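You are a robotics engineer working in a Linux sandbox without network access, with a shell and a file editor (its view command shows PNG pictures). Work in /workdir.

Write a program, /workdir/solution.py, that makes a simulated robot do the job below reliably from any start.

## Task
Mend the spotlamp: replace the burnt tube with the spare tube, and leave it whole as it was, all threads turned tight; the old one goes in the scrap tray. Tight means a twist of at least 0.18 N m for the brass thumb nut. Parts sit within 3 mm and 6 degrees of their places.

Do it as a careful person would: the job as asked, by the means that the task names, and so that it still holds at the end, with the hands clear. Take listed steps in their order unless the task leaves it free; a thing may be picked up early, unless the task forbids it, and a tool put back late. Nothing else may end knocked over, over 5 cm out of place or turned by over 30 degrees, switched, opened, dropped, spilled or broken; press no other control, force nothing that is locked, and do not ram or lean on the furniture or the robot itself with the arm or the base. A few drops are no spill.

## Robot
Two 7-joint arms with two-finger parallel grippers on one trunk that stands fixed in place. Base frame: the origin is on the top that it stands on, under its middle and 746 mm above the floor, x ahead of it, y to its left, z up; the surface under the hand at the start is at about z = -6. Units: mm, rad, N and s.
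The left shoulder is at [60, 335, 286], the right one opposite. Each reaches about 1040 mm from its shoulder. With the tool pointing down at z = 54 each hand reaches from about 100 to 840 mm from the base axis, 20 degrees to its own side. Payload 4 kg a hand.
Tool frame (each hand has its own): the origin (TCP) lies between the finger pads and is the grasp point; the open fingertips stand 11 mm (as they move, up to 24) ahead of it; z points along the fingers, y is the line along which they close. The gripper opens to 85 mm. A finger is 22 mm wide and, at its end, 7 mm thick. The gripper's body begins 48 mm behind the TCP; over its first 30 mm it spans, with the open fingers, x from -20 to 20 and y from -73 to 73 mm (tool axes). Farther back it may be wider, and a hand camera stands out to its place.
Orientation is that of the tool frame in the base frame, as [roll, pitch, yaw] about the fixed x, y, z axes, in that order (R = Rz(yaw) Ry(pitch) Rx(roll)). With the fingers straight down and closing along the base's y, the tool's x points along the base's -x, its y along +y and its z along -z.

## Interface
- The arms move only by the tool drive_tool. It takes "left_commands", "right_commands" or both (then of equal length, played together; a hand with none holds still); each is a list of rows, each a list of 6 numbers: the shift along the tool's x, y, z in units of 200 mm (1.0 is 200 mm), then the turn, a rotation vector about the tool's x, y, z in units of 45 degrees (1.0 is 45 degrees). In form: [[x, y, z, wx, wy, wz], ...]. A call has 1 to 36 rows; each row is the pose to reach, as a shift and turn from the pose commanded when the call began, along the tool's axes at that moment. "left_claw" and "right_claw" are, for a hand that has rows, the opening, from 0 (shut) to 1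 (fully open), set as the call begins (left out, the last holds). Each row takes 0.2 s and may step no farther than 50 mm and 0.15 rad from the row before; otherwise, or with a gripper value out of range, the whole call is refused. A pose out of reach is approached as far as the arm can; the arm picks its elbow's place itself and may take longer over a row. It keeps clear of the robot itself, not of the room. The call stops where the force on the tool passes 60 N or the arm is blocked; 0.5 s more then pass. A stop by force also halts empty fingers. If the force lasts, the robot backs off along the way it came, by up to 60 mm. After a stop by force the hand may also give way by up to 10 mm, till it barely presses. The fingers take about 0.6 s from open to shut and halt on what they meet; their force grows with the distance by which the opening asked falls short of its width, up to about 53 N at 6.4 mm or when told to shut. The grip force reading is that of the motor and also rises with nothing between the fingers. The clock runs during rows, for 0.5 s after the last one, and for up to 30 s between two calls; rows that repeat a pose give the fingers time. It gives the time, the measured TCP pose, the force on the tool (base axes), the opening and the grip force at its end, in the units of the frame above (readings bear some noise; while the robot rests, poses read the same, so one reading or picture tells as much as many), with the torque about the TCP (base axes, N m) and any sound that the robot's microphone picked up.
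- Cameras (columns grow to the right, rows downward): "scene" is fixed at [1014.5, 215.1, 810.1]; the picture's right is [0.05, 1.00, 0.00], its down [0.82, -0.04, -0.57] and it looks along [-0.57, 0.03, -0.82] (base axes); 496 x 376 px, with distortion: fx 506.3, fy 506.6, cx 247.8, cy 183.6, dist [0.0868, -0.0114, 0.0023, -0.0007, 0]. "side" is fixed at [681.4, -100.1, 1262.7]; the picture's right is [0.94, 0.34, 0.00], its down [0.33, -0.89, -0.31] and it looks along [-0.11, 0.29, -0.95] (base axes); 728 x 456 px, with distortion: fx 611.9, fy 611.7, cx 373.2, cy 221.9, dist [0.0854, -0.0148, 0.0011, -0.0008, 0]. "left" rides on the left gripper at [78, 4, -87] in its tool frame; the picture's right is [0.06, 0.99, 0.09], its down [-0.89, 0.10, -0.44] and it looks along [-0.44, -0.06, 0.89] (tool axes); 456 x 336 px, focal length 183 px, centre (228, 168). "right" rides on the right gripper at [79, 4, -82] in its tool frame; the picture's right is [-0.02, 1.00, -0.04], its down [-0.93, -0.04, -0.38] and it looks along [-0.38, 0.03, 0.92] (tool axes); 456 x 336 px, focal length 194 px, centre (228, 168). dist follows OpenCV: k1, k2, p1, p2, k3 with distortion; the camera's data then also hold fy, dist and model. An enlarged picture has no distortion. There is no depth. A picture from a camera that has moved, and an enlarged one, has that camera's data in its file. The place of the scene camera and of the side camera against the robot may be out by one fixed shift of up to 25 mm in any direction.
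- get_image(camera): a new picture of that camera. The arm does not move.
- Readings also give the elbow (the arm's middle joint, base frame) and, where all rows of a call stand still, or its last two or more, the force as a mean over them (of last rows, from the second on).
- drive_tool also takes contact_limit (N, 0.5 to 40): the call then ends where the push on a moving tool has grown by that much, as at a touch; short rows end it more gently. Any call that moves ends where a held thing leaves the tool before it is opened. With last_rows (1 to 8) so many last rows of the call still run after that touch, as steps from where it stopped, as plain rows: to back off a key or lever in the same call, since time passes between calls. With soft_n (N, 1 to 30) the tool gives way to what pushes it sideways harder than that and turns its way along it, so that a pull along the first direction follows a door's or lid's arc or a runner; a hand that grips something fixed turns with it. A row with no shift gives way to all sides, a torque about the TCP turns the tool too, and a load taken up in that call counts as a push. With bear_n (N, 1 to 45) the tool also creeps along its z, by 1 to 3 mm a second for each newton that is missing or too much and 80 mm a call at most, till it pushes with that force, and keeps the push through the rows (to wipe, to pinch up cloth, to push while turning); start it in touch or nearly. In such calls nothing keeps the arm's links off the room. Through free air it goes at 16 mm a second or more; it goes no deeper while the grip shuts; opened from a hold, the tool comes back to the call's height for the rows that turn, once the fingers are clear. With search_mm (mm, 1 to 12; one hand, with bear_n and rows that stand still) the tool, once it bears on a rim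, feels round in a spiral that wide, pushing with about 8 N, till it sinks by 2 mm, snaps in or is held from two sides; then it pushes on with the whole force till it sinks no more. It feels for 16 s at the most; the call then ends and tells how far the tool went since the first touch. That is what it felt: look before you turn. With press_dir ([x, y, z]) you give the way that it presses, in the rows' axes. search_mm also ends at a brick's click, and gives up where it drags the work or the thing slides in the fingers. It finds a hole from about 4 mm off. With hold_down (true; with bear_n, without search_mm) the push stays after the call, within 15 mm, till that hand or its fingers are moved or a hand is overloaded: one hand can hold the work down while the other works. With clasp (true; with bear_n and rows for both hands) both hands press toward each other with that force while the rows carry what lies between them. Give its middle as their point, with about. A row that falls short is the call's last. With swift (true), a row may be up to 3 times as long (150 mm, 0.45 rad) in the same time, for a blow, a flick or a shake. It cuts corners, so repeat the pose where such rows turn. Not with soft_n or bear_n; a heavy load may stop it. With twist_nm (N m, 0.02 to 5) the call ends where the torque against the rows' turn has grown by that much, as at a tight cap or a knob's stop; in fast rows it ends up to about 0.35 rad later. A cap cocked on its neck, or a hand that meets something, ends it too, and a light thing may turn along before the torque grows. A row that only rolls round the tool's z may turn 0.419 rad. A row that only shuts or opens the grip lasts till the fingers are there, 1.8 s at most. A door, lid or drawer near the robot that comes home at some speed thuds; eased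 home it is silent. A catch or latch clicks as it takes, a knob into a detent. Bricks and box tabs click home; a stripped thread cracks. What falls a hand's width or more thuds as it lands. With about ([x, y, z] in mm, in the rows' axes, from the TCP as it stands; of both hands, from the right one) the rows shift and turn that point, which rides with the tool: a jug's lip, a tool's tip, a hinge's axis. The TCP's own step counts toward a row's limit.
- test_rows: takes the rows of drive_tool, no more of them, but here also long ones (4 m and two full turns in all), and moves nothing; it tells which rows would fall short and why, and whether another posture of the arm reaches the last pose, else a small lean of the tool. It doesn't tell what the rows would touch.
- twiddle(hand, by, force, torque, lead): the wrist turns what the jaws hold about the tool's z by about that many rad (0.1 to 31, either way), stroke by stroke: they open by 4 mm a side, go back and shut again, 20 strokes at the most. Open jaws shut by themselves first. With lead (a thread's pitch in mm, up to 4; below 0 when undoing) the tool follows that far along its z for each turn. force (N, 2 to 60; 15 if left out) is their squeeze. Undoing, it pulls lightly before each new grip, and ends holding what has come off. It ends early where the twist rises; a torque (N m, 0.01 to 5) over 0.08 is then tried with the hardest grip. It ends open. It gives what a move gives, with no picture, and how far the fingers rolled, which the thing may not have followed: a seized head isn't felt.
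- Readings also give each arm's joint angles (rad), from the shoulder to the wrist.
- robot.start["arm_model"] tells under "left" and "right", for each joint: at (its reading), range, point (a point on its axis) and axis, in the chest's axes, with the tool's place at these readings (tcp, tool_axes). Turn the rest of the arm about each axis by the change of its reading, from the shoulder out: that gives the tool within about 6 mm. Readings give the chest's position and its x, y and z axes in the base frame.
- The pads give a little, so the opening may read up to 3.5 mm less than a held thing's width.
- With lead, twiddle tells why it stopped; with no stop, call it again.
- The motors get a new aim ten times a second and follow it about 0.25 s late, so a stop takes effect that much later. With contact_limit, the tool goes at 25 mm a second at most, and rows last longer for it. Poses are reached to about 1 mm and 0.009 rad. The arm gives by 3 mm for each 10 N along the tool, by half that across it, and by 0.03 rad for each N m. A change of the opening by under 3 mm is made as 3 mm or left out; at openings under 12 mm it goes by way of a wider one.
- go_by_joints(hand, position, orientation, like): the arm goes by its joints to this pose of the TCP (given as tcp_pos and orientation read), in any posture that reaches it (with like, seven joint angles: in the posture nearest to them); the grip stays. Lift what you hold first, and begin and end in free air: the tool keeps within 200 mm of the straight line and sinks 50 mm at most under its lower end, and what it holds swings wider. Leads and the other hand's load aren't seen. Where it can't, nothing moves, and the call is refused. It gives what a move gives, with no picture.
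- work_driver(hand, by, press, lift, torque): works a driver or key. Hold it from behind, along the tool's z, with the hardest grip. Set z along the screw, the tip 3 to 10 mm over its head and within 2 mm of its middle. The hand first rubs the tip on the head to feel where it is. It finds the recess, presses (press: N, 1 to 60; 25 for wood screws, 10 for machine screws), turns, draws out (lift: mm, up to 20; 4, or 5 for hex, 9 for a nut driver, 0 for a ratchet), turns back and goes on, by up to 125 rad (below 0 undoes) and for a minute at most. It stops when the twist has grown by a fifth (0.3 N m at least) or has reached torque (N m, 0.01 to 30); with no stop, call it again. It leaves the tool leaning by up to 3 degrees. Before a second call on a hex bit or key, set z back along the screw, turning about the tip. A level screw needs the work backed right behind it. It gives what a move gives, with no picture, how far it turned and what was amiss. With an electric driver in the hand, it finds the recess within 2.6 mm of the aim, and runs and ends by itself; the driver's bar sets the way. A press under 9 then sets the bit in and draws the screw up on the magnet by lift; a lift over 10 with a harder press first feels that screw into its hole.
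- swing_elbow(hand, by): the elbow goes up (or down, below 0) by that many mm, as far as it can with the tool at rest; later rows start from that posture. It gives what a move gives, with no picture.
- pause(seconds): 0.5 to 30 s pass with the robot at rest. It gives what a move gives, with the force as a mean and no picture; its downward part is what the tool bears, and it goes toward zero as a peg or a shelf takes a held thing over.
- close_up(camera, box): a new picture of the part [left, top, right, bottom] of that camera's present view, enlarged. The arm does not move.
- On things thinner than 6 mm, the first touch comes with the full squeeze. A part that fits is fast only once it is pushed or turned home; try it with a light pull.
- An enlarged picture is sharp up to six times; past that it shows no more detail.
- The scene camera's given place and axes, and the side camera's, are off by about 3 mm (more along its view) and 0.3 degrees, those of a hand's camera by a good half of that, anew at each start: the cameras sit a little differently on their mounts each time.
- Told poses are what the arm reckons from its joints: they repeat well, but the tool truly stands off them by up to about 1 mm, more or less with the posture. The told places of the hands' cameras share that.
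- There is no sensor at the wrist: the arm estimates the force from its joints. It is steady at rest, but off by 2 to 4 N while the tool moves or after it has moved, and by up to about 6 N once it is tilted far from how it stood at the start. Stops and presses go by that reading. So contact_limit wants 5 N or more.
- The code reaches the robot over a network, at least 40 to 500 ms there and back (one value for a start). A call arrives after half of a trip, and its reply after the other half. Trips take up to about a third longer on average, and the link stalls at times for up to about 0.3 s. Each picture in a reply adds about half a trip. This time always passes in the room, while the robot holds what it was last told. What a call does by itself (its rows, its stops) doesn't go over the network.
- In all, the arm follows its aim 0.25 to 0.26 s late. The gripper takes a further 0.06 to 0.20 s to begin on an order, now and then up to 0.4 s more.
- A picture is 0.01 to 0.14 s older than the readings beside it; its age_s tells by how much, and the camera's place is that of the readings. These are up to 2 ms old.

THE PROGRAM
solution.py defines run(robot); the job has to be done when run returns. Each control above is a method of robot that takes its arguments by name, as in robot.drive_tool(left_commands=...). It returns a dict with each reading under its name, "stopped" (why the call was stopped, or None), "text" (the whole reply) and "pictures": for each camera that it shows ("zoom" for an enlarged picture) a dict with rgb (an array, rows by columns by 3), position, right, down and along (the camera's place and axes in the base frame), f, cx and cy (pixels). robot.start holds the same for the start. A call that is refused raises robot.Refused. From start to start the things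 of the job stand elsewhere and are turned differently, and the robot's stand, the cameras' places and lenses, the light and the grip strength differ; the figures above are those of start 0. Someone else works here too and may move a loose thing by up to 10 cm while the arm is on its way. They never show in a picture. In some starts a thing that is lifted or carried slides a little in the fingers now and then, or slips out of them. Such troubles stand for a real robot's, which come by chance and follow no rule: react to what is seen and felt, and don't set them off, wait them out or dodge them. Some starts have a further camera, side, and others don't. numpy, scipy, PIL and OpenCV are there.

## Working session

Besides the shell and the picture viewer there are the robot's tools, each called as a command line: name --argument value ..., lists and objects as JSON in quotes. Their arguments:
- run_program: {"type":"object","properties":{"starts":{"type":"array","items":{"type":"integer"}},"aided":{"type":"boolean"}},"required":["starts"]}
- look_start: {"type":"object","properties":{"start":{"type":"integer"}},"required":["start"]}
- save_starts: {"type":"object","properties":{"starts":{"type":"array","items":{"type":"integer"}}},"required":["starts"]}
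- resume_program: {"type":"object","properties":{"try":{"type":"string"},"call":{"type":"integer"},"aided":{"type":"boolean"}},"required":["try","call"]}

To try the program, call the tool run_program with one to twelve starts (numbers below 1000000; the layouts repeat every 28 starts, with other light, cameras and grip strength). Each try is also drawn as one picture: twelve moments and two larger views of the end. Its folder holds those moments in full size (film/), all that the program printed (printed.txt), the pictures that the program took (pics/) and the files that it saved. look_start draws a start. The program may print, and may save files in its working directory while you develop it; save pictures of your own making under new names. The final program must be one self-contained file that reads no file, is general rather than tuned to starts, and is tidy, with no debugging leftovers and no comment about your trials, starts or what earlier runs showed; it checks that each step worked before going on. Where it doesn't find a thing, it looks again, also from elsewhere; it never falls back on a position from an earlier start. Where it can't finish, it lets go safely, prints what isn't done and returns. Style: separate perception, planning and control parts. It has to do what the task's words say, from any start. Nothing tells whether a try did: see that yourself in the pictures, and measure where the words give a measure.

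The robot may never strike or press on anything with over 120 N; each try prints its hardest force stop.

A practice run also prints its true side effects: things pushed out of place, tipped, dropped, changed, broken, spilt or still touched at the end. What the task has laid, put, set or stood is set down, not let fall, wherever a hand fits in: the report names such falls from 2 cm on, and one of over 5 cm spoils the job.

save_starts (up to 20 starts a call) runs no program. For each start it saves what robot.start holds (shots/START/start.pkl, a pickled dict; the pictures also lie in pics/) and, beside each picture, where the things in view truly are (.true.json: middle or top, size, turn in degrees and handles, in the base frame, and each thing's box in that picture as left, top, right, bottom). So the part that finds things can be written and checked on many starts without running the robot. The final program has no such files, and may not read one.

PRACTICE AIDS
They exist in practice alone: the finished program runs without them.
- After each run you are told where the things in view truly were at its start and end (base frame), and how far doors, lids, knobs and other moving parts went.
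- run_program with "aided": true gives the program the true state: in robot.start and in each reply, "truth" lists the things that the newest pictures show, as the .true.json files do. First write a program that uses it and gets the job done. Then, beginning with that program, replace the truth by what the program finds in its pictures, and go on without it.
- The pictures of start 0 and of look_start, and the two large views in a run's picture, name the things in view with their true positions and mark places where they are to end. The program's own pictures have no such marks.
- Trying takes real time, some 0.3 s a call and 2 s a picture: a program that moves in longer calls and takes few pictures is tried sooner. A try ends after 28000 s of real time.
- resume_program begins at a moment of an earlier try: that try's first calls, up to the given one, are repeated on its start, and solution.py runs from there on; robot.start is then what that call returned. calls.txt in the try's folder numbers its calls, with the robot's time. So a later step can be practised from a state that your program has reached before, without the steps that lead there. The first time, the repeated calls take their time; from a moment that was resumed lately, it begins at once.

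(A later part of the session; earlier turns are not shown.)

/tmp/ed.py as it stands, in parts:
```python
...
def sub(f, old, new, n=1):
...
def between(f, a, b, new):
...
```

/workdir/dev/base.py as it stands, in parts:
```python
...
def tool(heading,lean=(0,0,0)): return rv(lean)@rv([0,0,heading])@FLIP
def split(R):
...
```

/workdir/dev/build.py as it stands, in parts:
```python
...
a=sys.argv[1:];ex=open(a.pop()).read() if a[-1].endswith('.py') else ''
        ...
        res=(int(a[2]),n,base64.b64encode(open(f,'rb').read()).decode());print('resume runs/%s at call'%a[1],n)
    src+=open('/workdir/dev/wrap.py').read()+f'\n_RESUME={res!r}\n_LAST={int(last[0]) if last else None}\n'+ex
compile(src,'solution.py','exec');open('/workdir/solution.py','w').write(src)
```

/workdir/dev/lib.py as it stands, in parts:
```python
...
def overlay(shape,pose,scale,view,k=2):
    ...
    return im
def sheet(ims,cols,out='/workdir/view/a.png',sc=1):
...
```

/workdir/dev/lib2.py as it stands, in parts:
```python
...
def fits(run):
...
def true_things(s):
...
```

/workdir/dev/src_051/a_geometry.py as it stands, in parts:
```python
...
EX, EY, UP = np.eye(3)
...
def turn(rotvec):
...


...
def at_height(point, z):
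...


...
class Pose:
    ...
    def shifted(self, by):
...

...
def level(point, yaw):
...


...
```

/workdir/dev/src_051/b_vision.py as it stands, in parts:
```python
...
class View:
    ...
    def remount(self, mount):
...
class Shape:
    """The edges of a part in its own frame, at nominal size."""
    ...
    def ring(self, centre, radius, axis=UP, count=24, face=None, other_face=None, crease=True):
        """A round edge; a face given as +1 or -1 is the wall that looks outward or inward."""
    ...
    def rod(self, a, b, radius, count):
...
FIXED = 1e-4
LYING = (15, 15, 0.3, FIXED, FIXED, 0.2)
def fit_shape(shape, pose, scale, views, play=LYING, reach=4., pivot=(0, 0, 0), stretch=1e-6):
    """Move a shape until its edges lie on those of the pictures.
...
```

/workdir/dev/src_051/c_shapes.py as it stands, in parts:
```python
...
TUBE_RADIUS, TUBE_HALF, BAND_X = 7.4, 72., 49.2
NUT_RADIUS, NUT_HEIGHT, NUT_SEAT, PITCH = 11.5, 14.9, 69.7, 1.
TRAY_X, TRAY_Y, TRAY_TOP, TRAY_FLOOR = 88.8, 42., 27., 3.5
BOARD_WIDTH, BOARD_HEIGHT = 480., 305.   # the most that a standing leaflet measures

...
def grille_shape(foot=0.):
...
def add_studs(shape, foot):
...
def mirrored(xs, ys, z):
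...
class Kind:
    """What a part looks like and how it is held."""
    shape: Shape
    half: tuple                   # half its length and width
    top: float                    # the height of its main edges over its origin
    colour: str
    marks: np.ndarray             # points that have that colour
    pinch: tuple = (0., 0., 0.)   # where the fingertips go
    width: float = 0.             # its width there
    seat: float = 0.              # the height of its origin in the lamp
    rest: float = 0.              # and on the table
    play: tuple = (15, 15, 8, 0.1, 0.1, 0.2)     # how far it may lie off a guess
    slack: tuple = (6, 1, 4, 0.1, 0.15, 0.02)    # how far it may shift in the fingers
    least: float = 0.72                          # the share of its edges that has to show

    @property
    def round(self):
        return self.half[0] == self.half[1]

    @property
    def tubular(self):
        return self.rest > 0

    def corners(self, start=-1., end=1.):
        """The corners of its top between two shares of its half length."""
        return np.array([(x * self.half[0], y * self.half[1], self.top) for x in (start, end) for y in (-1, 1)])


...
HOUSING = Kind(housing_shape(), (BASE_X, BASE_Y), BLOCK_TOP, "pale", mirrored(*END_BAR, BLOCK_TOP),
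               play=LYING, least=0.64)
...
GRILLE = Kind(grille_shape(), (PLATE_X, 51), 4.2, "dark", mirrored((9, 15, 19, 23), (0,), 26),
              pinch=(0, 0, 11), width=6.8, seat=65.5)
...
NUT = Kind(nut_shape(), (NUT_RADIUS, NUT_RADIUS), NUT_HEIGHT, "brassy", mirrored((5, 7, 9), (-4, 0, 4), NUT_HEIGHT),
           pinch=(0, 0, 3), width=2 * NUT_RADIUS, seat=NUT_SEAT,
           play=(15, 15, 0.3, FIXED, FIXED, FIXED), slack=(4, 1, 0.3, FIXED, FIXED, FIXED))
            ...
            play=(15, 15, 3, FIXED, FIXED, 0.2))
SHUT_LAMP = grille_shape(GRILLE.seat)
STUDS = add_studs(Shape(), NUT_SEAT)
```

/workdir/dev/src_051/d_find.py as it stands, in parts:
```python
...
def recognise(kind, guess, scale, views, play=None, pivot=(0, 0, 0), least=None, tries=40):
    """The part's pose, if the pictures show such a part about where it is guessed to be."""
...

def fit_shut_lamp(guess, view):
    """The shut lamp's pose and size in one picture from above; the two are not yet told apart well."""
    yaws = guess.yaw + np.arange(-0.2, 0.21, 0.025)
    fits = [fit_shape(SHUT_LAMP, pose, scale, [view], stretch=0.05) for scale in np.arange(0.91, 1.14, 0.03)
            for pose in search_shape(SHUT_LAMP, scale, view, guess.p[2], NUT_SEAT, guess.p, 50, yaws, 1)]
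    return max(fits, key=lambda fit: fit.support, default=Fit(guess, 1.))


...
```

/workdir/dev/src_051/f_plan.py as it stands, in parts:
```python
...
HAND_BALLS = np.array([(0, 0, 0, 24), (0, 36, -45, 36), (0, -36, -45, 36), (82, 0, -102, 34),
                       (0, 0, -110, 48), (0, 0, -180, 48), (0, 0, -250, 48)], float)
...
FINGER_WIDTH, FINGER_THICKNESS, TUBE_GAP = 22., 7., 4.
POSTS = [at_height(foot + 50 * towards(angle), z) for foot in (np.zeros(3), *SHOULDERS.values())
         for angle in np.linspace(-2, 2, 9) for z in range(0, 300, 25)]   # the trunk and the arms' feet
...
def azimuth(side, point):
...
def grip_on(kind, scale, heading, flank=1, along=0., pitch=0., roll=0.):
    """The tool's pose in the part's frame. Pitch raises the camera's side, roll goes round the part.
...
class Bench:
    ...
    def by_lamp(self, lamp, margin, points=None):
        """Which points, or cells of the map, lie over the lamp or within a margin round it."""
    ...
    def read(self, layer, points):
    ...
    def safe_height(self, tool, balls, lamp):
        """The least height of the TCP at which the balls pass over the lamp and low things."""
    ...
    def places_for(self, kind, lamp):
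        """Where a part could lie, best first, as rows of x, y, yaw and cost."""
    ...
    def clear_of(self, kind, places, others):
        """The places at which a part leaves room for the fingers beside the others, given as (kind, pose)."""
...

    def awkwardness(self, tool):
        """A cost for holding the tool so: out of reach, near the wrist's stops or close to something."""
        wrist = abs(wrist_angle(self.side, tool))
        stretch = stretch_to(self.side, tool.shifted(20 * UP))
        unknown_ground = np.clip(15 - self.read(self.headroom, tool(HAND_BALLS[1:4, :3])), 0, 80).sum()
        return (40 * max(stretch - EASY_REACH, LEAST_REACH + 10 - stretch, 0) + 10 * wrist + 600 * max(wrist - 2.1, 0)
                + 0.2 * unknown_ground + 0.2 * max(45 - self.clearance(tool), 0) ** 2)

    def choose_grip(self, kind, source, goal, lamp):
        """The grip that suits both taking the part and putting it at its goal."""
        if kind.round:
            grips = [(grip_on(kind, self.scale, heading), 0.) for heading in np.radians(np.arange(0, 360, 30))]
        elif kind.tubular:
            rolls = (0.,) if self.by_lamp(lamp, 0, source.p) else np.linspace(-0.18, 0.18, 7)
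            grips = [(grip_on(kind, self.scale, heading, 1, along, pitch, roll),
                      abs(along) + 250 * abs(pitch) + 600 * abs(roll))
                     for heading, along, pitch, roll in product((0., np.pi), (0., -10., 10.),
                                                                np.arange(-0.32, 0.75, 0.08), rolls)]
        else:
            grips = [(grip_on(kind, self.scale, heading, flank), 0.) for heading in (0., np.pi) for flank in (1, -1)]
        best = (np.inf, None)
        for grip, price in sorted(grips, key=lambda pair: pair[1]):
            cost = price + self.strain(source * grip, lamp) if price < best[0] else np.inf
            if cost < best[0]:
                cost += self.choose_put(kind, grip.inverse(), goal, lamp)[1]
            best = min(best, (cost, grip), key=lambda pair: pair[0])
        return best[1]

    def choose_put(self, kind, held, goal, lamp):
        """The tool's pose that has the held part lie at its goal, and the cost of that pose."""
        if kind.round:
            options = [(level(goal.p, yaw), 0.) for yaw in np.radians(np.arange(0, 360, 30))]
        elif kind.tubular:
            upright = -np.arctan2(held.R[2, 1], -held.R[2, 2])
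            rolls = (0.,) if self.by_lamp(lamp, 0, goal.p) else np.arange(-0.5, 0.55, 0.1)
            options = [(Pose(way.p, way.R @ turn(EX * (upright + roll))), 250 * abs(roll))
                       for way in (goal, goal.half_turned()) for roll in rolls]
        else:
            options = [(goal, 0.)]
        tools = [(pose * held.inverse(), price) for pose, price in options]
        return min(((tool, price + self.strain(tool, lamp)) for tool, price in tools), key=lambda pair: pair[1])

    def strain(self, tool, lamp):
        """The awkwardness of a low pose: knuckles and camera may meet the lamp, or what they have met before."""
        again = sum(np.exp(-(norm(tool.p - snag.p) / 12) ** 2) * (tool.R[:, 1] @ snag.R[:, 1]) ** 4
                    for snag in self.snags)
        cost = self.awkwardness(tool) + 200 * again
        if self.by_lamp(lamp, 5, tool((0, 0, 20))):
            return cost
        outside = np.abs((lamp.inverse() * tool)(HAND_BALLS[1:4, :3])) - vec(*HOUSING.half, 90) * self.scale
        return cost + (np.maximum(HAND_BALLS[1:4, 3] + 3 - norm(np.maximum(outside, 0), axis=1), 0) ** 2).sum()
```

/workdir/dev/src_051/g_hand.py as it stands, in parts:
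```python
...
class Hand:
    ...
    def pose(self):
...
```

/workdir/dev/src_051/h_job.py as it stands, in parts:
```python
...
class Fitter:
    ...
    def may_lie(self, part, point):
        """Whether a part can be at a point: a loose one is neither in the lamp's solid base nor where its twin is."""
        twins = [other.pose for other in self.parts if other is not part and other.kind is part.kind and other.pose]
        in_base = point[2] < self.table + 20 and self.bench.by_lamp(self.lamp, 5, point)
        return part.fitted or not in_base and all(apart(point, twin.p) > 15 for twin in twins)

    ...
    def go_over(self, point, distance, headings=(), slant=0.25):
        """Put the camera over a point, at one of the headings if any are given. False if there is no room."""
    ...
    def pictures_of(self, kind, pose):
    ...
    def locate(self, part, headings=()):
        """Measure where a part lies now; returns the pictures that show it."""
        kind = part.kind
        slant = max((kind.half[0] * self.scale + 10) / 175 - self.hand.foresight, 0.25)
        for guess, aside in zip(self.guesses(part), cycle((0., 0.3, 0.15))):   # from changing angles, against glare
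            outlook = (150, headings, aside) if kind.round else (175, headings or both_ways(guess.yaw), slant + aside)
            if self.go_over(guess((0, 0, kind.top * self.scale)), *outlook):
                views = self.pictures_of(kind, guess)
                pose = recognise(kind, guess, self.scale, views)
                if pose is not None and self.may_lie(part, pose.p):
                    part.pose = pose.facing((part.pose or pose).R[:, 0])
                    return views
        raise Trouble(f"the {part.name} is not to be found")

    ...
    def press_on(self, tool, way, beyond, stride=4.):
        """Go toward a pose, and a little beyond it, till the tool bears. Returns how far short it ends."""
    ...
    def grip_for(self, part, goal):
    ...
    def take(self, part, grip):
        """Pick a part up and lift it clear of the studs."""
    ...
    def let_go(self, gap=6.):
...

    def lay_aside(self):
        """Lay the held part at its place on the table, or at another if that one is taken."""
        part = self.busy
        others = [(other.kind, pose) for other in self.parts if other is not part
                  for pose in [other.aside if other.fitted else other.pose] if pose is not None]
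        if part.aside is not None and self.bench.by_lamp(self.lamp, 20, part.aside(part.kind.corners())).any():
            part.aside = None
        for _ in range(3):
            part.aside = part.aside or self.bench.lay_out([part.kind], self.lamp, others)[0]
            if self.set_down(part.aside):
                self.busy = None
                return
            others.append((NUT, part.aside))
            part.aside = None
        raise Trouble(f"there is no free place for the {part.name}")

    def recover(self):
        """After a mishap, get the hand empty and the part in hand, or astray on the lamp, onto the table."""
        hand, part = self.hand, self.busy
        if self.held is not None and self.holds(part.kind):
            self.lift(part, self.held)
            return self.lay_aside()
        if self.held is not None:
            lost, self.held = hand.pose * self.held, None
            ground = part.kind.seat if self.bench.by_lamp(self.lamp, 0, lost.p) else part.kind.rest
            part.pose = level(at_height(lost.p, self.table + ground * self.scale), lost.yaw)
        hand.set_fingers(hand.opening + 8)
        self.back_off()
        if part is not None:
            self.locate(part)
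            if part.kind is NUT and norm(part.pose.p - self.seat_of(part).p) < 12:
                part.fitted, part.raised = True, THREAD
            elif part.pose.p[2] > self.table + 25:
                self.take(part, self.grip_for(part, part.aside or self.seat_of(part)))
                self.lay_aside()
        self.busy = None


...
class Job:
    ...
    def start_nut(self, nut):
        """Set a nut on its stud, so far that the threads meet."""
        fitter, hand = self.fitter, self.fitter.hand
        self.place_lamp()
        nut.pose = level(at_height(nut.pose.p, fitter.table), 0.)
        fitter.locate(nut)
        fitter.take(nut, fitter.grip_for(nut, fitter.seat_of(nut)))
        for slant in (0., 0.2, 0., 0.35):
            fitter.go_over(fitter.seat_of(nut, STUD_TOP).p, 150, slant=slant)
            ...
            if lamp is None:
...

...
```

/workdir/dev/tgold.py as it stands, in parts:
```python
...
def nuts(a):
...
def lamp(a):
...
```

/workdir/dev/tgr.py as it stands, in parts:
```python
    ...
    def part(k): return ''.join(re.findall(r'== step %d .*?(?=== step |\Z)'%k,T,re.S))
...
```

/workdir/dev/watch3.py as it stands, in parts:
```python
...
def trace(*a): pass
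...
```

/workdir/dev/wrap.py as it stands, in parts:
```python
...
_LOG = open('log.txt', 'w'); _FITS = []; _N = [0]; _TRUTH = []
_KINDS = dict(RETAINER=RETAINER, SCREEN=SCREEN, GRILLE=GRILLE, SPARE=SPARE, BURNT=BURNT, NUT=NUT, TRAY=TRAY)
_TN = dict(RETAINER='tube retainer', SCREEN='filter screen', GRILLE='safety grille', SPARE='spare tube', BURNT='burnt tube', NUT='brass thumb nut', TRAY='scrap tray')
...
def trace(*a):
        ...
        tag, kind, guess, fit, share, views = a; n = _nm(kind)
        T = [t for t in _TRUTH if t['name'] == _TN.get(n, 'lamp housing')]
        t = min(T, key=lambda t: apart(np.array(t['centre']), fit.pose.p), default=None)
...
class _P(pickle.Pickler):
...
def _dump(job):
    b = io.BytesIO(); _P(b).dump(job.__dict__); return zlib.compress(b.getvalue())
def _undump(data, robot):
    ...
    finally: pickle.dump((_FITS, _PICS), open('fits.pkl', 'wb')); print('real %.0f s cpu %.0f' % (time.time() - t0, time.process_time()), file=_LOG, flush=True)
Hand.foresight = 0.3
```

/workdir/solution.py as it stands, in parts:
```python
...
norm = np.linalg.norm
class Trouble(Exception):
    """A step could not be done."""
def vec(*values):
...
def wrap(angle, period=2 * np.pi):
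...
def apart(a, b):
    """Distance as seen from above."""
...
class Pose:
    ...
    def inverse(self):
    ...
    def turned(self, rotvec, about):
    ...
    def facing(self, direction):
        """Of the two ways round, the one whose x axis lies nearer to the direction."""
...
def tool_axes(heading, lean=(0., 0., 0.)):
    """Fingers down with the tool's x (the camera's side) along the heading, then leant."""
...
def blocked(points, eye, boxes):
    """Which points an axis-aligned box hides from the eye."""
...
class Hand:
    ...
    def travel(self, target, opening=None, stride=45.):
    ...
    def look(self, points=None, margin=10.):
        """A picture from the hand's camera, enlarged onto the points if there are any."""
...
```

View /workdir/view/a.png

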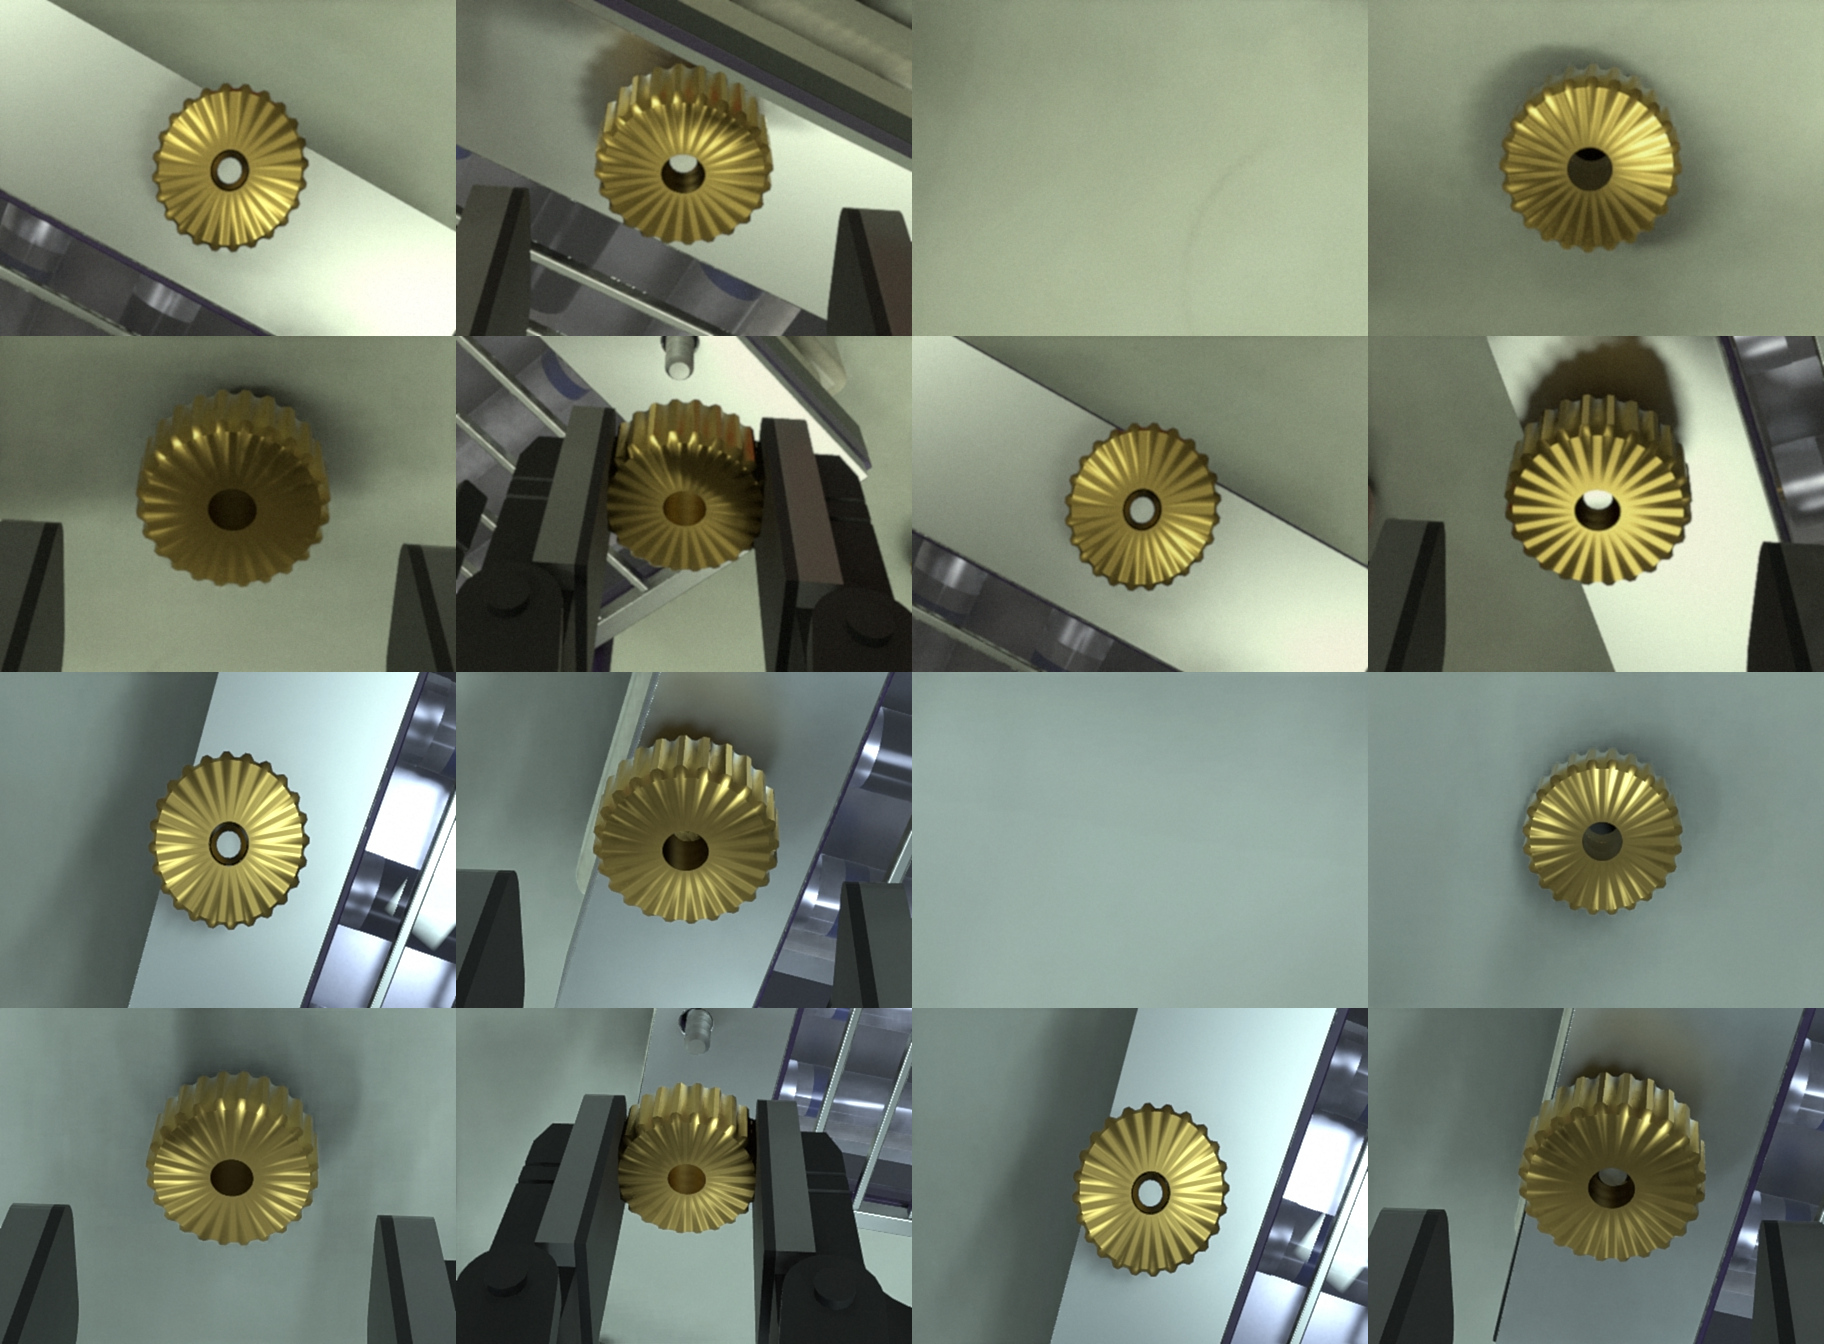

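```bash
cd /workdir && cat > /tmp/t.py <<'E'
exec(open('/workdir/dev/lib2.py').read())
BOSS_RADIUS,BOSS_HEIGHT,WHEEL_Z=7.2,5.2,9.8
def fallen(tilt,lo=5.6,hi=14.2):
    axis=turn(EY*tilt)[:,2]
    rims=((0,BOSS_RADIUS),(lo,NUT_RADIUS),(hi,NUT_RADIUS))
    h=max(r*np.sin(tilt)-(z-WHEEL_Z)*axis[2] for z,r in rims)
    foot=h*UP-WHEEL_Z*axis
    s=Shape()
    s.ring(foot,3.,axis,32,-axis,-axis)
    s.ring(foot+(NUT_HEIGHT-.2)*axis,3.,axis,32)
    s.ring(foot,BOSS_RADIUS,axis,60,-axis,1)
    s.ring(foot+lo*axis,NUT_RADIUS,axis,60,-axis,1,False)
    s.ring(foot+hi*axis,NUT_RADIUS,axis,60,axis,1,False)
    s.rod(foot+(lo+1)*axis,foot+(hi-1)*axis,NUT_RADIUS,8)
    s.rod(foot+.5*axis,foot+3*axis,BOSS_RADIUS,4)
    return s
F,P,get,view=fits('044_start116');ims=[]
for i in (76,102,108,109):
    k,g,f,s,V=get(i)
    for v in V: v.remount(v.mount/2)
    sh=fallen(np.pi/2)
    fit=max((fit_shape(sh,level(f.p,y),s,V,(15,15,.3,FIXED,FIXED,.4),4.) for y in np.arange(0,6.28,.4)),key=lambda f:f.support+f.snugness)
    print(i,s,fit.pose.p,np.degrees(fit.pose.yaw),fit.support,fit.snugness)
    ims.append(overlay(sh,fit.pose,s,V[0],2))
for i in (117,118):
    k,g,f,s,V=get(i)
    for v in V: v.remount(v.mount/2)
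    sh=fallen(np.pi)
    fit=max((fit_shape(sh,f,s,V,(15,15,.3,FIXED,FIXED,.4),r) for r in (1.2,3,8)),key=lambda f:f.support+f.snugness)
    print(i,s,fit.pose.p,np.degrees(fit.pose.yaw),fit.support,fit.snugness)
    ims.append(overlay(sh,fit.pose,s,V[0],2))
sheet([i[50:650,150:800] for i in ims],3)
E
python3 /tmp/t.py
```

```text
76 0.9945732725131616 [467.52 120.71  -4.43] -174.67102620303908 0.8411214953271028 0.4456195360647977
102 0.9945732724831127 [467.46 120.57  -4.08] -173.00678045875685 0.7009345794392523 0.362999331147787
108 0.9945732724903207 [468.08 122.9   -4.43] -178.22185906825308 0.8857142857142857 0.6109841910153937
109 0.9945732724895515 [468.09 122.25  -3.86] 178.1652320450027 0.8920454545454546 0.4805509135698205
117 0.9945732725490328 [644.97 225.9   64.62] 1.098927235607704 0.9034090909090909 0.4627181893738052
118 0.9945732725050186 [644.08 225.85  64.61] 0.2495798347275074 0.8579545454545454 0.3883019909533169
```

View /workdir/view/a.png

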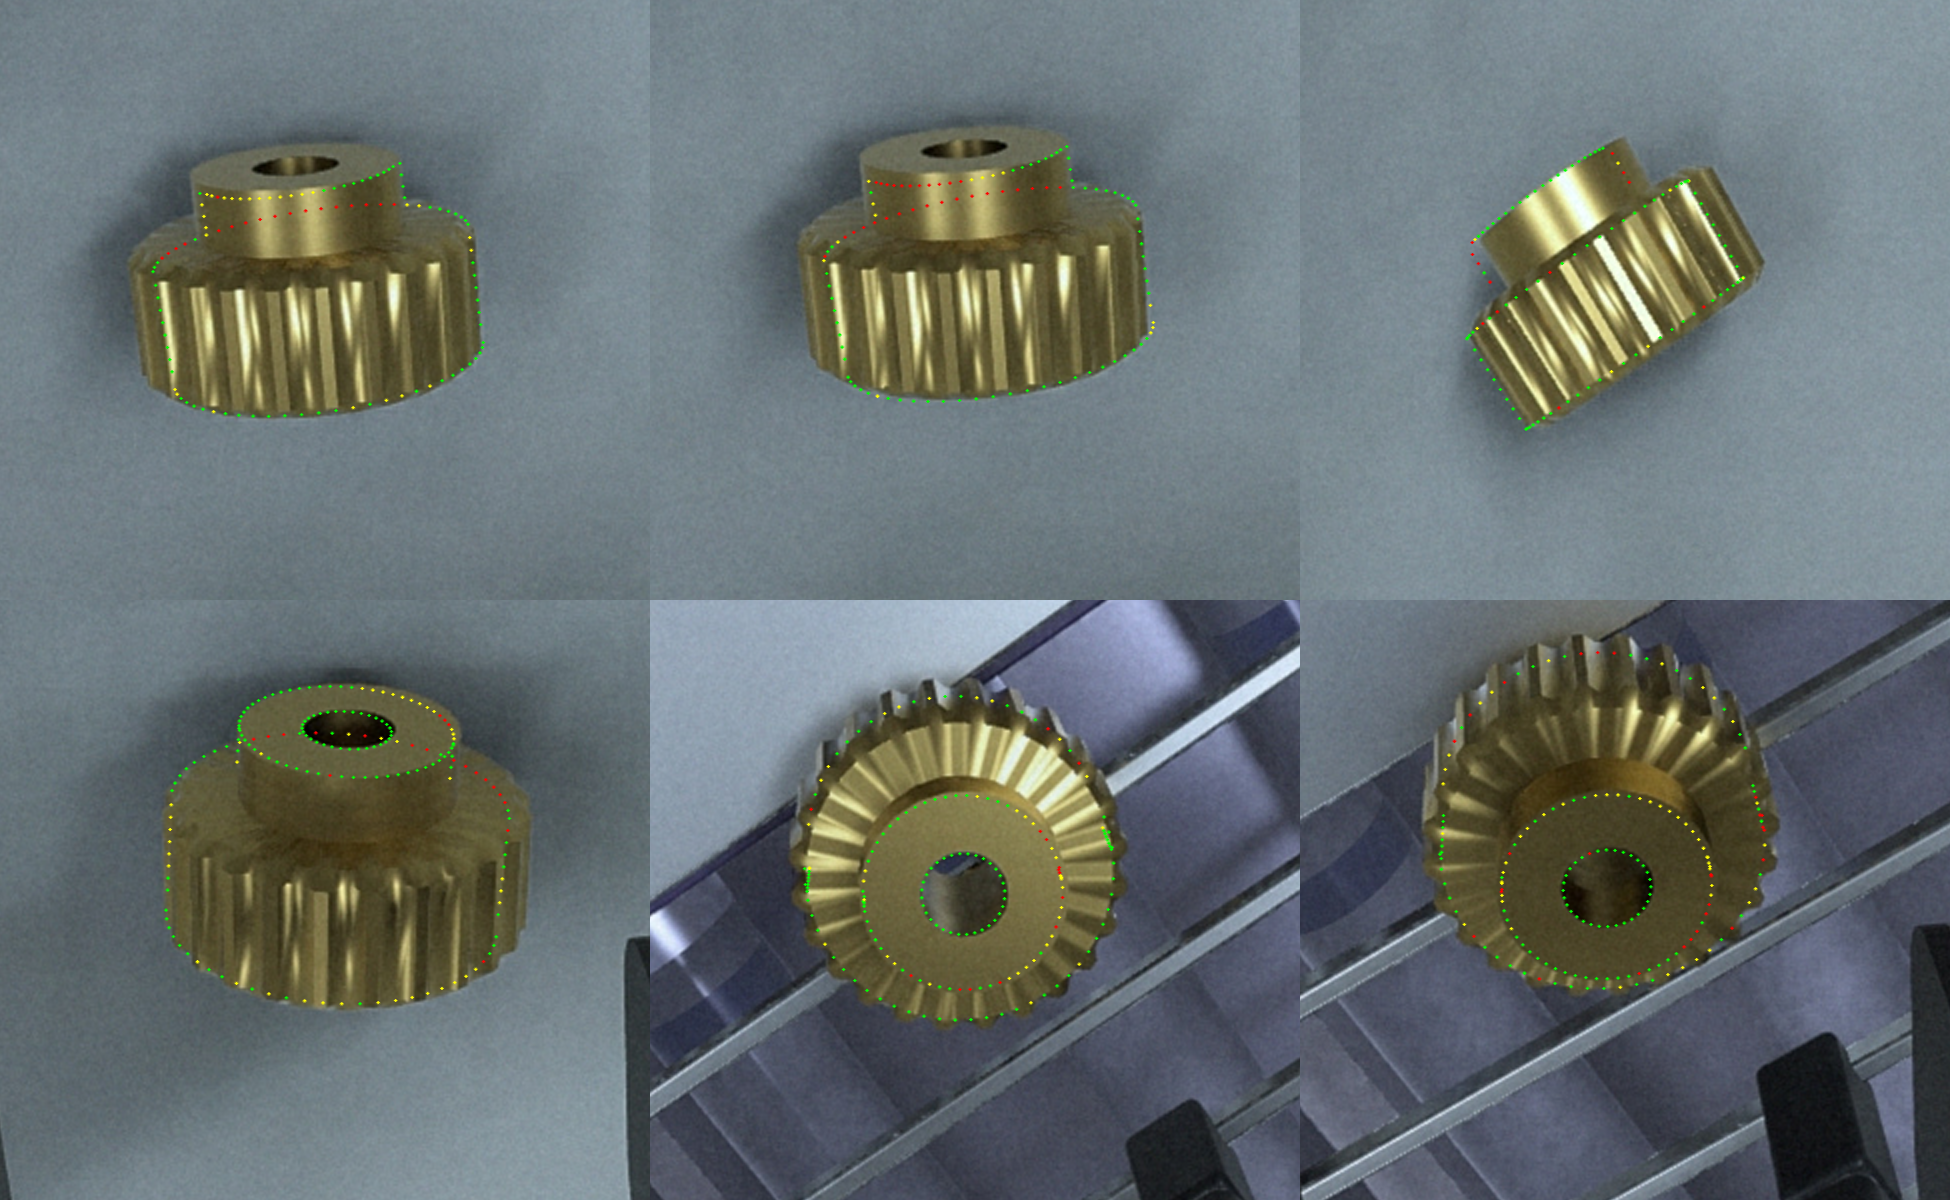

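```bash
cd /workdir && cat dev/ed.py && cat > /tmp/e.py <<'E'
exec(open('/workdir/dev/ed.py').read())
sub('c_shapes.py','''NUT_RADIUS, NUT_HEIGHT, NUT_SEAT, PITCH = 11.5, 14.9, 69.7, 1.
''','''NUT_RADIUS, NUT_HEIGHT, NUT_SEAT, PITCH = 11.5, 14.9, 69.7, 1.
BOSS_RADIUS, WHEEL_Z, WHEEL_HALF, KNURL = 7.5, 9.9, 4.3, 0.8   # a nut is a knurled wheel on a plain boss
''')
sub('c_shapes.py','''    least: float = 0.72                          # the share of its edges that has to show
''','''    least: float = 0.72                          # the share of its edges that has to show
    tipped: float = 0.                           # how far it has fallen over, toward its x
''')
sub('c_shapes.py','''SHUT_LAMP = grille_shape(GRILLE.seat)
STUDS = add_studs(Shape(), NUT_SEAT)
''','''SHUT_LAMP = grille_shape(GRILLE.seat)
STUDS = add_studs(Shape(), NUT_SEAT)


def fallen_nut(tipped):
    """A nut that has fallen over, with its wheel above the origin."""
    shape, axis = Shape(), turn(EY * tipped)[:, 2]
    radius = NUT_RADIUS + KNURL * axis[0]
    wheel = UP * max(radius * axis[0] + WHEEL_HALF * abs(axis[2]), BOSS_RADIUS * axis[0] + WHEEL_Z * axis[2],
                     (WHEEL_Z - NUT_HEIGHT) * axis[2])
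    foot = wheel - WHEEL_Z * axis
    shape.rod(wheel - 3.5 * axis, wheel + 3.5 * axis, radius, 2 + int(8 * axis[0]))
    for s, end in ((-1, foot), (1, foot + NUT_HEIGHT * axis)):
        shape.ring(end, 3., axis, 32, s * axis, s * axis)
        shape.ring(wheel + s * WHEEL_HALF * axis, radius, axis, 60, s * axis, 1, crease=False)
    if axis[2] < 0.1:
        shape.ring(foot, BOSS_RADIUS, axis, 60, -axis, 1)
        shape.rod(foot + 0.5 * axis, foot + 3 * axis, BOSS_RADIUS, 2 + int(4 * axis[0]))
    return replace(NUT, shape=shape, top=wheel[2], marks=wheel + mirrored((1, 3), (-8, -6, 6, 8), 2),
                   pinch=(0, 0, max(wheel[2] - 8, 1.2)), play=LYING, slack=(4, 1, 1, FIXED, 0.1, 0.1), tipped=tipped)


NUT_POSTURES = [NUT] + [fallen_nut(angle) for angle in np.radians([50, 90, 180])]
''')
sub('d_find.py','''def fit_shut_lamp(guess, view):''','''def guess_posture(guess, scale, views):
    """Which way up a loose nut seems to lie, as a kind, and its rough pose."""
    fits = [(kind, fit_shape(kind.shape, level(guess.p, yaw), scale, views, kind.play, reach))
            for kind, reach in product(NUT_POSTURES, (2., 5.))
            for yaw in np.arange(0, 2 * np.pi, 0.35 if np.sin(kind.tipped) > 0.1 else 7)]
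    trace("posture", [round(max(f.support + f.snugness for k, f in fits if k is kind), 2) for kind in NUT_POSTURES])  # DEV
    kind, fit = max(fits, key=lambda pair: pair[1].support + pair[1].snugness)
    return kind, fit.pose


def fit_shut_lamp(guess, view):''')
sub('f_plan.py','''POSTS = [''','''TIPPING = -0.35, 1.01   # the tool's pitch as it takes a fallen nut, and as it sets it down
POSTS = [''')
sub('f_plan.py','''    def awkwardness(self, tool):''','''    def tipping_place(self, lamp, obstacles):
        """A place for a nut with room for the hand to lean to and fro, turned the way that the hand is to face."""
        def cost(place):
            tools = [place * grip_on(NUT, self.scale, 0., pitch=pitch) for pitch in TIPPING]
            return sum(self.awkwardness(tool) + self.awkwardness(tool.shifted(30 * (UP - tool.R[:, 2])))
                       + 10 * self.safe_height(tool, HAND_BALLS[1:], lamp)
                       - 2 * np.minimum(self.read(self.headroom, tool(HAND_BALLS[:6, :3])), 70).sum() for tool in tools)

        places = self.clear_of(NUT, self.places_for(NUT, lamp), obstacles)[:1500:8]
        return min((level(at_height(place, lamp.p[2]), azimuth(self.side, place[:3]) + angle)
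                    for place, angle in product(places, np.linspace(-1.1, 1.1, 7))), key=cost)

    def awkwardness(self, tool):''')
E
python3 /tmp/e.py; python3 - <<'E'
exec(open('/workdir/dev/lib2.py').read())
for s in range(0,28,4): 
    T=true_things(s); print(s,T['brass thumb nut']['size'],T['lamp housing']['size'])
E
```

```text
import re
def sub(f, old, new, n=1):
    p='/workdir/src/'+f; s=open(p).read()
    assert s.count(old)==n, (f, s.count(old), old)
    open(p,'w').write(s.replace(old,new))
def between(f, a, b, new):
    p='/workdir/src/'+f; s=open(p).read()
    assert s.count(a)==1, (f,a,s.count(a))
    i=s.index(a); j=s.index(b,i+1)
    open(p,'w').write(s[:i]+new+s[j:])
0 [24.0, 23.0, 15.0] [196.0, 112.0, 81.0]
4 [24.0, 23.0, 15.0] [195.0, 111.0, 81.0]
8 [26.0, 24.0, 16.0] [208.0, 119.0, 86.0]
12 [26.0, 25.0, 16.0] [209.0, 119.0, 87.0]
16 [24.0, 23.0, 15.0] [198.0, 113.0, 82.0]
20 [25.0, 24.0, 16.0] [205.0, 117.0, 85.0]
24 [24.0, 23.0, 15.0] [198.0, 113.0, 82.0]
```

```bash
cd /workdir && cat > /tmp/e.py <<'E'
exec(open('/workdir/dev/ed.py').read())
sub('c_shapes.py','''    wheel = UP * max(radius * axis[0] + WHEEL_HALF * abs(axis[2]), BOSS_RADIUS * axis[0] + WHEEL_Z * axis[2],
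                     (WHEEL_Z - NUT_HEIGHT) * axis[2])
''','''    wheel = UP * max(r * axis[0] + (WHEEL_Z - z) * axis[2] for r, z in ((BOSS_RADIUS, 0), (NUT_RADIUS, NUT_HEIGHT)))
''')
sub('c_shapes.py','''    def corners(self, start=-1., end=1.):''','''    @property
    def on_side(self):
        return np.sin(self.tipped) > 0.1

    def corners(self, start=-1., end=1.):''')
sub('d_find.py','0.35 if np.sin(kind.tipped) > 0.1 else 7)]','0.35) if kind.on_side or not yaw]')
sub('f_plan.py','''            grips = [(grip_on(kind, self.scale, heading), 0.) for heading in np.radians(np.arange(0, 360, 30))]
''','''            headings = np.radians(np.arange(0, 360, 180 if kind.on_side else 30))
            pitches = (0.,) if self.by_lamp(lamp, 0, goal.p) else (0., -0.3, 0.3)
            grips = [(grip_on(kind, self.scale, heading, pitch=pitch), 500 * abs(pitch))
                     for heading, pitch in product(headings, pitches)]
''')
sub('f_plan.py','''            options = [(level(goal.p, yaw), 0.) for yaw in np.radians(np.arange(0, 360, 30))]
''','''            options = [(level(goal.p, goal.yaw + twist), 200 * abs(twist) * kind.on_side)
                       for twist in np.radians(np.arange(-180, 180, 30))]
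''')
between('f_plan.py','''        outside = np.abs((lamp.inverse() * tool)(HAND''','''

''','''        local, size = lamp.inverse() * tool, vec(*HOUSING.half, 90) * self.scale
        hidden = blocked(local([(0, 0, 15)]), local(HAND_BALLS[3, :3]), [(-size, size)])[0]
        gaps = norm(np.maximum(np.abs(local(HAND_BALLS[1:4, :3])) - size, 0), axis=1) - HAND_BALLS[1:4, 3]
        return cost + 800 * hidden + (np.maximum(3 - gaps, 0) ** 2).sum()''')
sub('f_plan.py','''"""The awkwardness of a low pose: knuckles and camera may meet the lamp, or what they have met before."""''',
'''"""The awkwardness of a low pose: the lamp may block the view or the hand, as may what it has met before."""''')
sub('h_job.py','''        twins = [other.pose for other in self.parts if other is not part and other.kind is part.kind and other.pose]
''','''        twins = [other.pose for other in self.parts
                 if other is not part and other.kind.round and part.kind.round and other.pose]
''')
sub('h_job.py','''        """Measure where a part lies now; returns the pictures that show it."""
        kind = part.kind
''','''        """Measure where and how a part lies now; returns the pictures that show it."""
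        kind = part.kind = NUT if part.kind.round else part.kind
''')
sub('h_job.py','''                pose = recognise(kind, guess, self.scale, views)
                if pose is not None and self.may_lie(part, pose.p):
                    part.pose = pose.facing((part.pose or pose).R[:, 0])
                    return views
''','''                may_fall = kind.round and not part.fitted
                posture, guess = guess_posture(guess, self.scale, views) if may_fall else (kind, guess)
                pose = recognise(posture, guess, self.scale, views)
                if pose is not None and self.may_lie(part, pose.p):
                    part.kind, part.pose = posture, pose if may_fall else pose.facing((part.pose or pose).R[:, 0])
                    return views
''')
sub('h_job.py','''        part = self.busy
        others = [(other.kind, pose) for other in self.parts if other is not part
                  for pose in [other.aside if other.fitted else other.pose] if pose is not None]
        if part.aside''','''        part = self.busy
        others = self.places_taken(part)
        if part.aside''')
sub('h_job.py','''    def lay_aside(self):''','''    def places_taken(self, part):
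        """Where the other parts lie on the table, or are going to, as (kind, pose)."""
        return [(other.kind, pose) for other in self.parts if other is not part
                for pose in [other.aside if other.fitted else other.pose] if pose is not None]

    def lay_aside(self):''')
sub('h_job.py','''    def recover(self):''','''    def tip_up(self, nut):
        """Take a fallen nut with the tool leaning one way and set it down with the tool leaning the other."""
        hand, lying = self.hand, nut.pose
        self.take(nut, grip_on(nut.kind, self.scale, 0., along=-4., pitch=TIPPING[0]))
        wheel = (hand.pose * self.held)(nut.kind.top * self.scale * UP)
        tool = hand.pose.turned(hand.pose.R[:, 1] * min(nut.kind.tipped, np.ptp(TIPPING)), wheel)
        hand.travel(tool)
        self.press_on(tool.shifted((self.table + NUT_RADIUS * self.scale - wheel[2]) * UP), -UP, 6.)
        self.let_go()
        self.busy, nut.pose = None, lying
        hand.travel(Pose(hand.pose.p + 60 * UP, tool_axes(lying.yaw)))

    def stand_up(self, nut):
        """Find a loose nut. If it has fallen over or lies hard by the lamp, stand it up at an open place."""
        place = None
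        for _ in range(7):
            self.locate(nut)
            if nut.kind is NUT and not self.bench.by_lamp(self.lamp, 25, nut.pose.p):
                return
            place = nut.aside = place or self.bench.tipping_place(self.lamp, self.places_taken(nut))
            if not nut.kind.on_side:
                nut.pose = level(nut.pose.p, place.yaw)
            if nut.kind.tipped and apart(nut.pose.p, place.p) < 30 and abs(wrap(nut.pose.yaw - place.yaw)) < 0.3:
                self.tip_up(nut)
            else:
                self.take(nut, self.grip_for(nut, place))
                self.lay_aside()
        raise Trouble(f"the {nut.name} does not come to stand upright")

    def recover(self):''')
sub('h_job.py','''        nut.pose = level(at_height(nut.pose.p, fitter.table), 0.)
        fitter.locate(nut)
''','''        nut.pose = level(at_height(nut.pose.p, fitter.table), 0.)
        fitter.stand_up(nut)
''')
E
python3 /tmp/e.py && grep -n "hidden = blocked" -A4 src/f_plan.py; grep -n "is NUT\|kind is " src/*.py
python3 - <<'E'
s=open('/workdir/dev/wrap.py').read()
s=s.replace("_KINDS = dict(","NUT50, NUT90, NUT180 = NUT_POSTURES[1:]\n_KINDS = dict(")
s=s.replace("_TN.get(n, 'lamp housing')","_TN.get(n.rstrip('0123456789'), 'lamp housing')")
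s=s.replace("b = io.BytesIO(); _P(b).dump(job.__dict__)","b = io.BytesIO(); _P(b).dump({k: v for k, v in job.__dict__.items() if k != 'mishaps'})")
s=s.replace("Hand.foresight = 0.3\n","")
open('/workdir/dev/wrap.py','w').write(s)
E
cat > dev/x_topple.py <<'E'

def _true(f, nut):
    f.hand.look(nut.pose.p, 30)
    t = min((t for t in _TRUTH if t['name'] == 'brass thumb nut'), key=lambda t: apart(np.array(t['centre']), nut.pose.p), default=None)
    return t and (t['tilt'], t['centre'])
def _survey_nut(f, nut):
    out = azimuth(f.hand.side, nut.pose.p)
    for h, sl in ((-1.5, 0.3), (0, 0.15), (1.5, 0.3), (0.7, 0.)):
        f.go_over(nut.pose((0, 0, 15)), 150, [out + h], sl)
        V = f.pictures_of(NUT, nut.pose); k, g = guess_posture(nut.pose, f.scale, V); recognise(k, g, f.scale, V)
def _topple(f, nut, yaw, by):
    hand = f.hand; lying = nut.pose
    if not nut.kind.on_side: nut.pose = level(nut.pose.p, yaw + np.pi)
    f.take(nut, grip_on(nut.kind, f.scale, np.pi, along=4., pitch=TIPPING[0]))
    wheel = (hand.pose * f.held)(10 * UP)
    tool = hand.pose.turned(hand.pose.R[:, 1] * by, wheel); hand.travel(tool)
    f.press_on(tool.shifted((f.table + 11 - wheel[2]) * UP), -UP, 6.); f.let_go(); f.busy, nut.pose = None, lying
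    hand.travel(Pose(hand.pose.p + 60 * UP, tool_axes(yaw)))
    f.locate(nut); print('toppled by', by, '->', round(np.degrees(nut.kind.tipped)), _true(f, nut)); _survey_nut(f, nut)
def extra(job):
    f, nut = job.fitter, job.nuts[0]
    f.locate(nut); place = nut.aside = f.bench.tipping_place(f.lamp, f.places_taken(nut)); trace('place', place.p, np.degrees(wrap(place.yaw - azimuth(f.hand.side, place.p))))
    f.take(nut, f.grip_for(nut, place)); f.lay_aside(); f.locate(nut)
    _topple(f, nut, place.yaw, 0.92)
    f.stand_up(nut); print('stood', _true(f, nut))
    _topple(f, nut, place.yaw, 1.36); _topple(f, nut, place.yaw, 1.36)
    f.stand_up(nut); print('stood', _true(f, nut))
E
cp solution.py dev/solution_051.py; python3 dev/build.py dev 2 dev/x_topple.py; python3 - <<'E'
exec(open('/workdir/dev/lib2.py').read())
F,P,get,view=fits('046_start104')
def trace(*a):
    if a[0]=='posture':print(a)
for i in (72,73):
    k,g,f,s,V=get(i);t=time.time();print(guess_posture(g,s,V)[0].tipped,time.time()-t)
print([k.top for k in NUT_POSTURES],[k.pinch for k in NUT_POSTURES])
E
```

```text
265:        hidden = blocked(local([(0, 0, 15)]), local(HAND_BALLS[3, :3]), [(-size, size)])[0]
266-        gaps = norm(np.maximum(np.abs(local(HAND_BALLS[1:4, :3])) - size, 0), axis=1) - HAND_BALLS[1:4, 3]
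267-        return cost + 800 * hidden + (np.maximum(3 - gaps, 0) ** 2).sum()
268-
269-
src/d_find.py:139:    if kind is SPARE:
src/h_job.py:185:        spans = [(-1, 1)] if kind.round or kind is TRAY else [(-1, -0.2), (0.2, 1)]
src/h_job.py:416:            if nut.kind is NUT and not self.bench.by_lamp(self.lamp, 25, nut.pose.p):
src/h_job.py:442:            if part.kind is NUT and norm(part.pose.p - self.seat_of(part).p) < 12:
('posture', [np.float64(1.53), np.float64(1.15), np.float64(1.11), np.float64(0.72)])
0.0 1.015758991241455
('posture', [np.float64(1.53), np.float64(1.06), np.float64(1.0), np.float64(0.61)])
0.0 1.1728489398956299
[14.9, np.float64(12.108930659289074), np.float64(11.499999999999998), np.float64(5.000000000000002)] [(0, 0, 3), (0, 0, np.float64(4.108930659289074)), (0, 0, np.float64(3.4999999999999982)), (0, 0, 1.2)]
```

```bash
cd /workdir && nproc && ls runs/*/fits.pkl | wc -l && cat > dev/tpost.py <<'E'
exec(open('/workdir/dev/lib2.py').read())
from multiprocessing import Pool
import os
def one(r):
    out=[];S=[]
    def tr(*a):
        if a[0]=='posture':S.append(a[1])
    globals()['trace']=tr
    try:F,P,get,view=fits(r)
    except Exception: return []
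    for i,f in enumerate(F):
        if f[2]=='NUT' and f[4][0][2]<20 and f[6][0][3]>80:
            k,g,p,s,V=get(i)
            if recognise(NUT,g,s,V) is None: continue
            kind,pose=guess_posture(g,s,V);out.append((r,i,S[-1],apart(g.p,p.p),apart(pose.p,p.p)))
    return out
R=[f.split('/')[-2] for f in sorted(glob.glob('/workdir/runs/*/fits.pkl')) if int(f.split('/')[-2][:3]) not in (42,43,44,45) and int(f.split('/')[-2][:3])<52][-70:]
with Pool(3) as p: A=sum(p.map(one,R),[])
A.sort(key=lambda a:a[2][0]-max(a[2][1:]))
print(len(A))
for a in A[:15]: print(a[0],a[1],np.array(a[2]),'%.1f %.1f'%a[3:])
print(max(a[4] for a in A))
E
(OMP_NUM_THREADS=1 timeout 1500 python3 dev/tpost.py > /tmp/tpost.txt 2>&1 &)
```

```text
2
109
```

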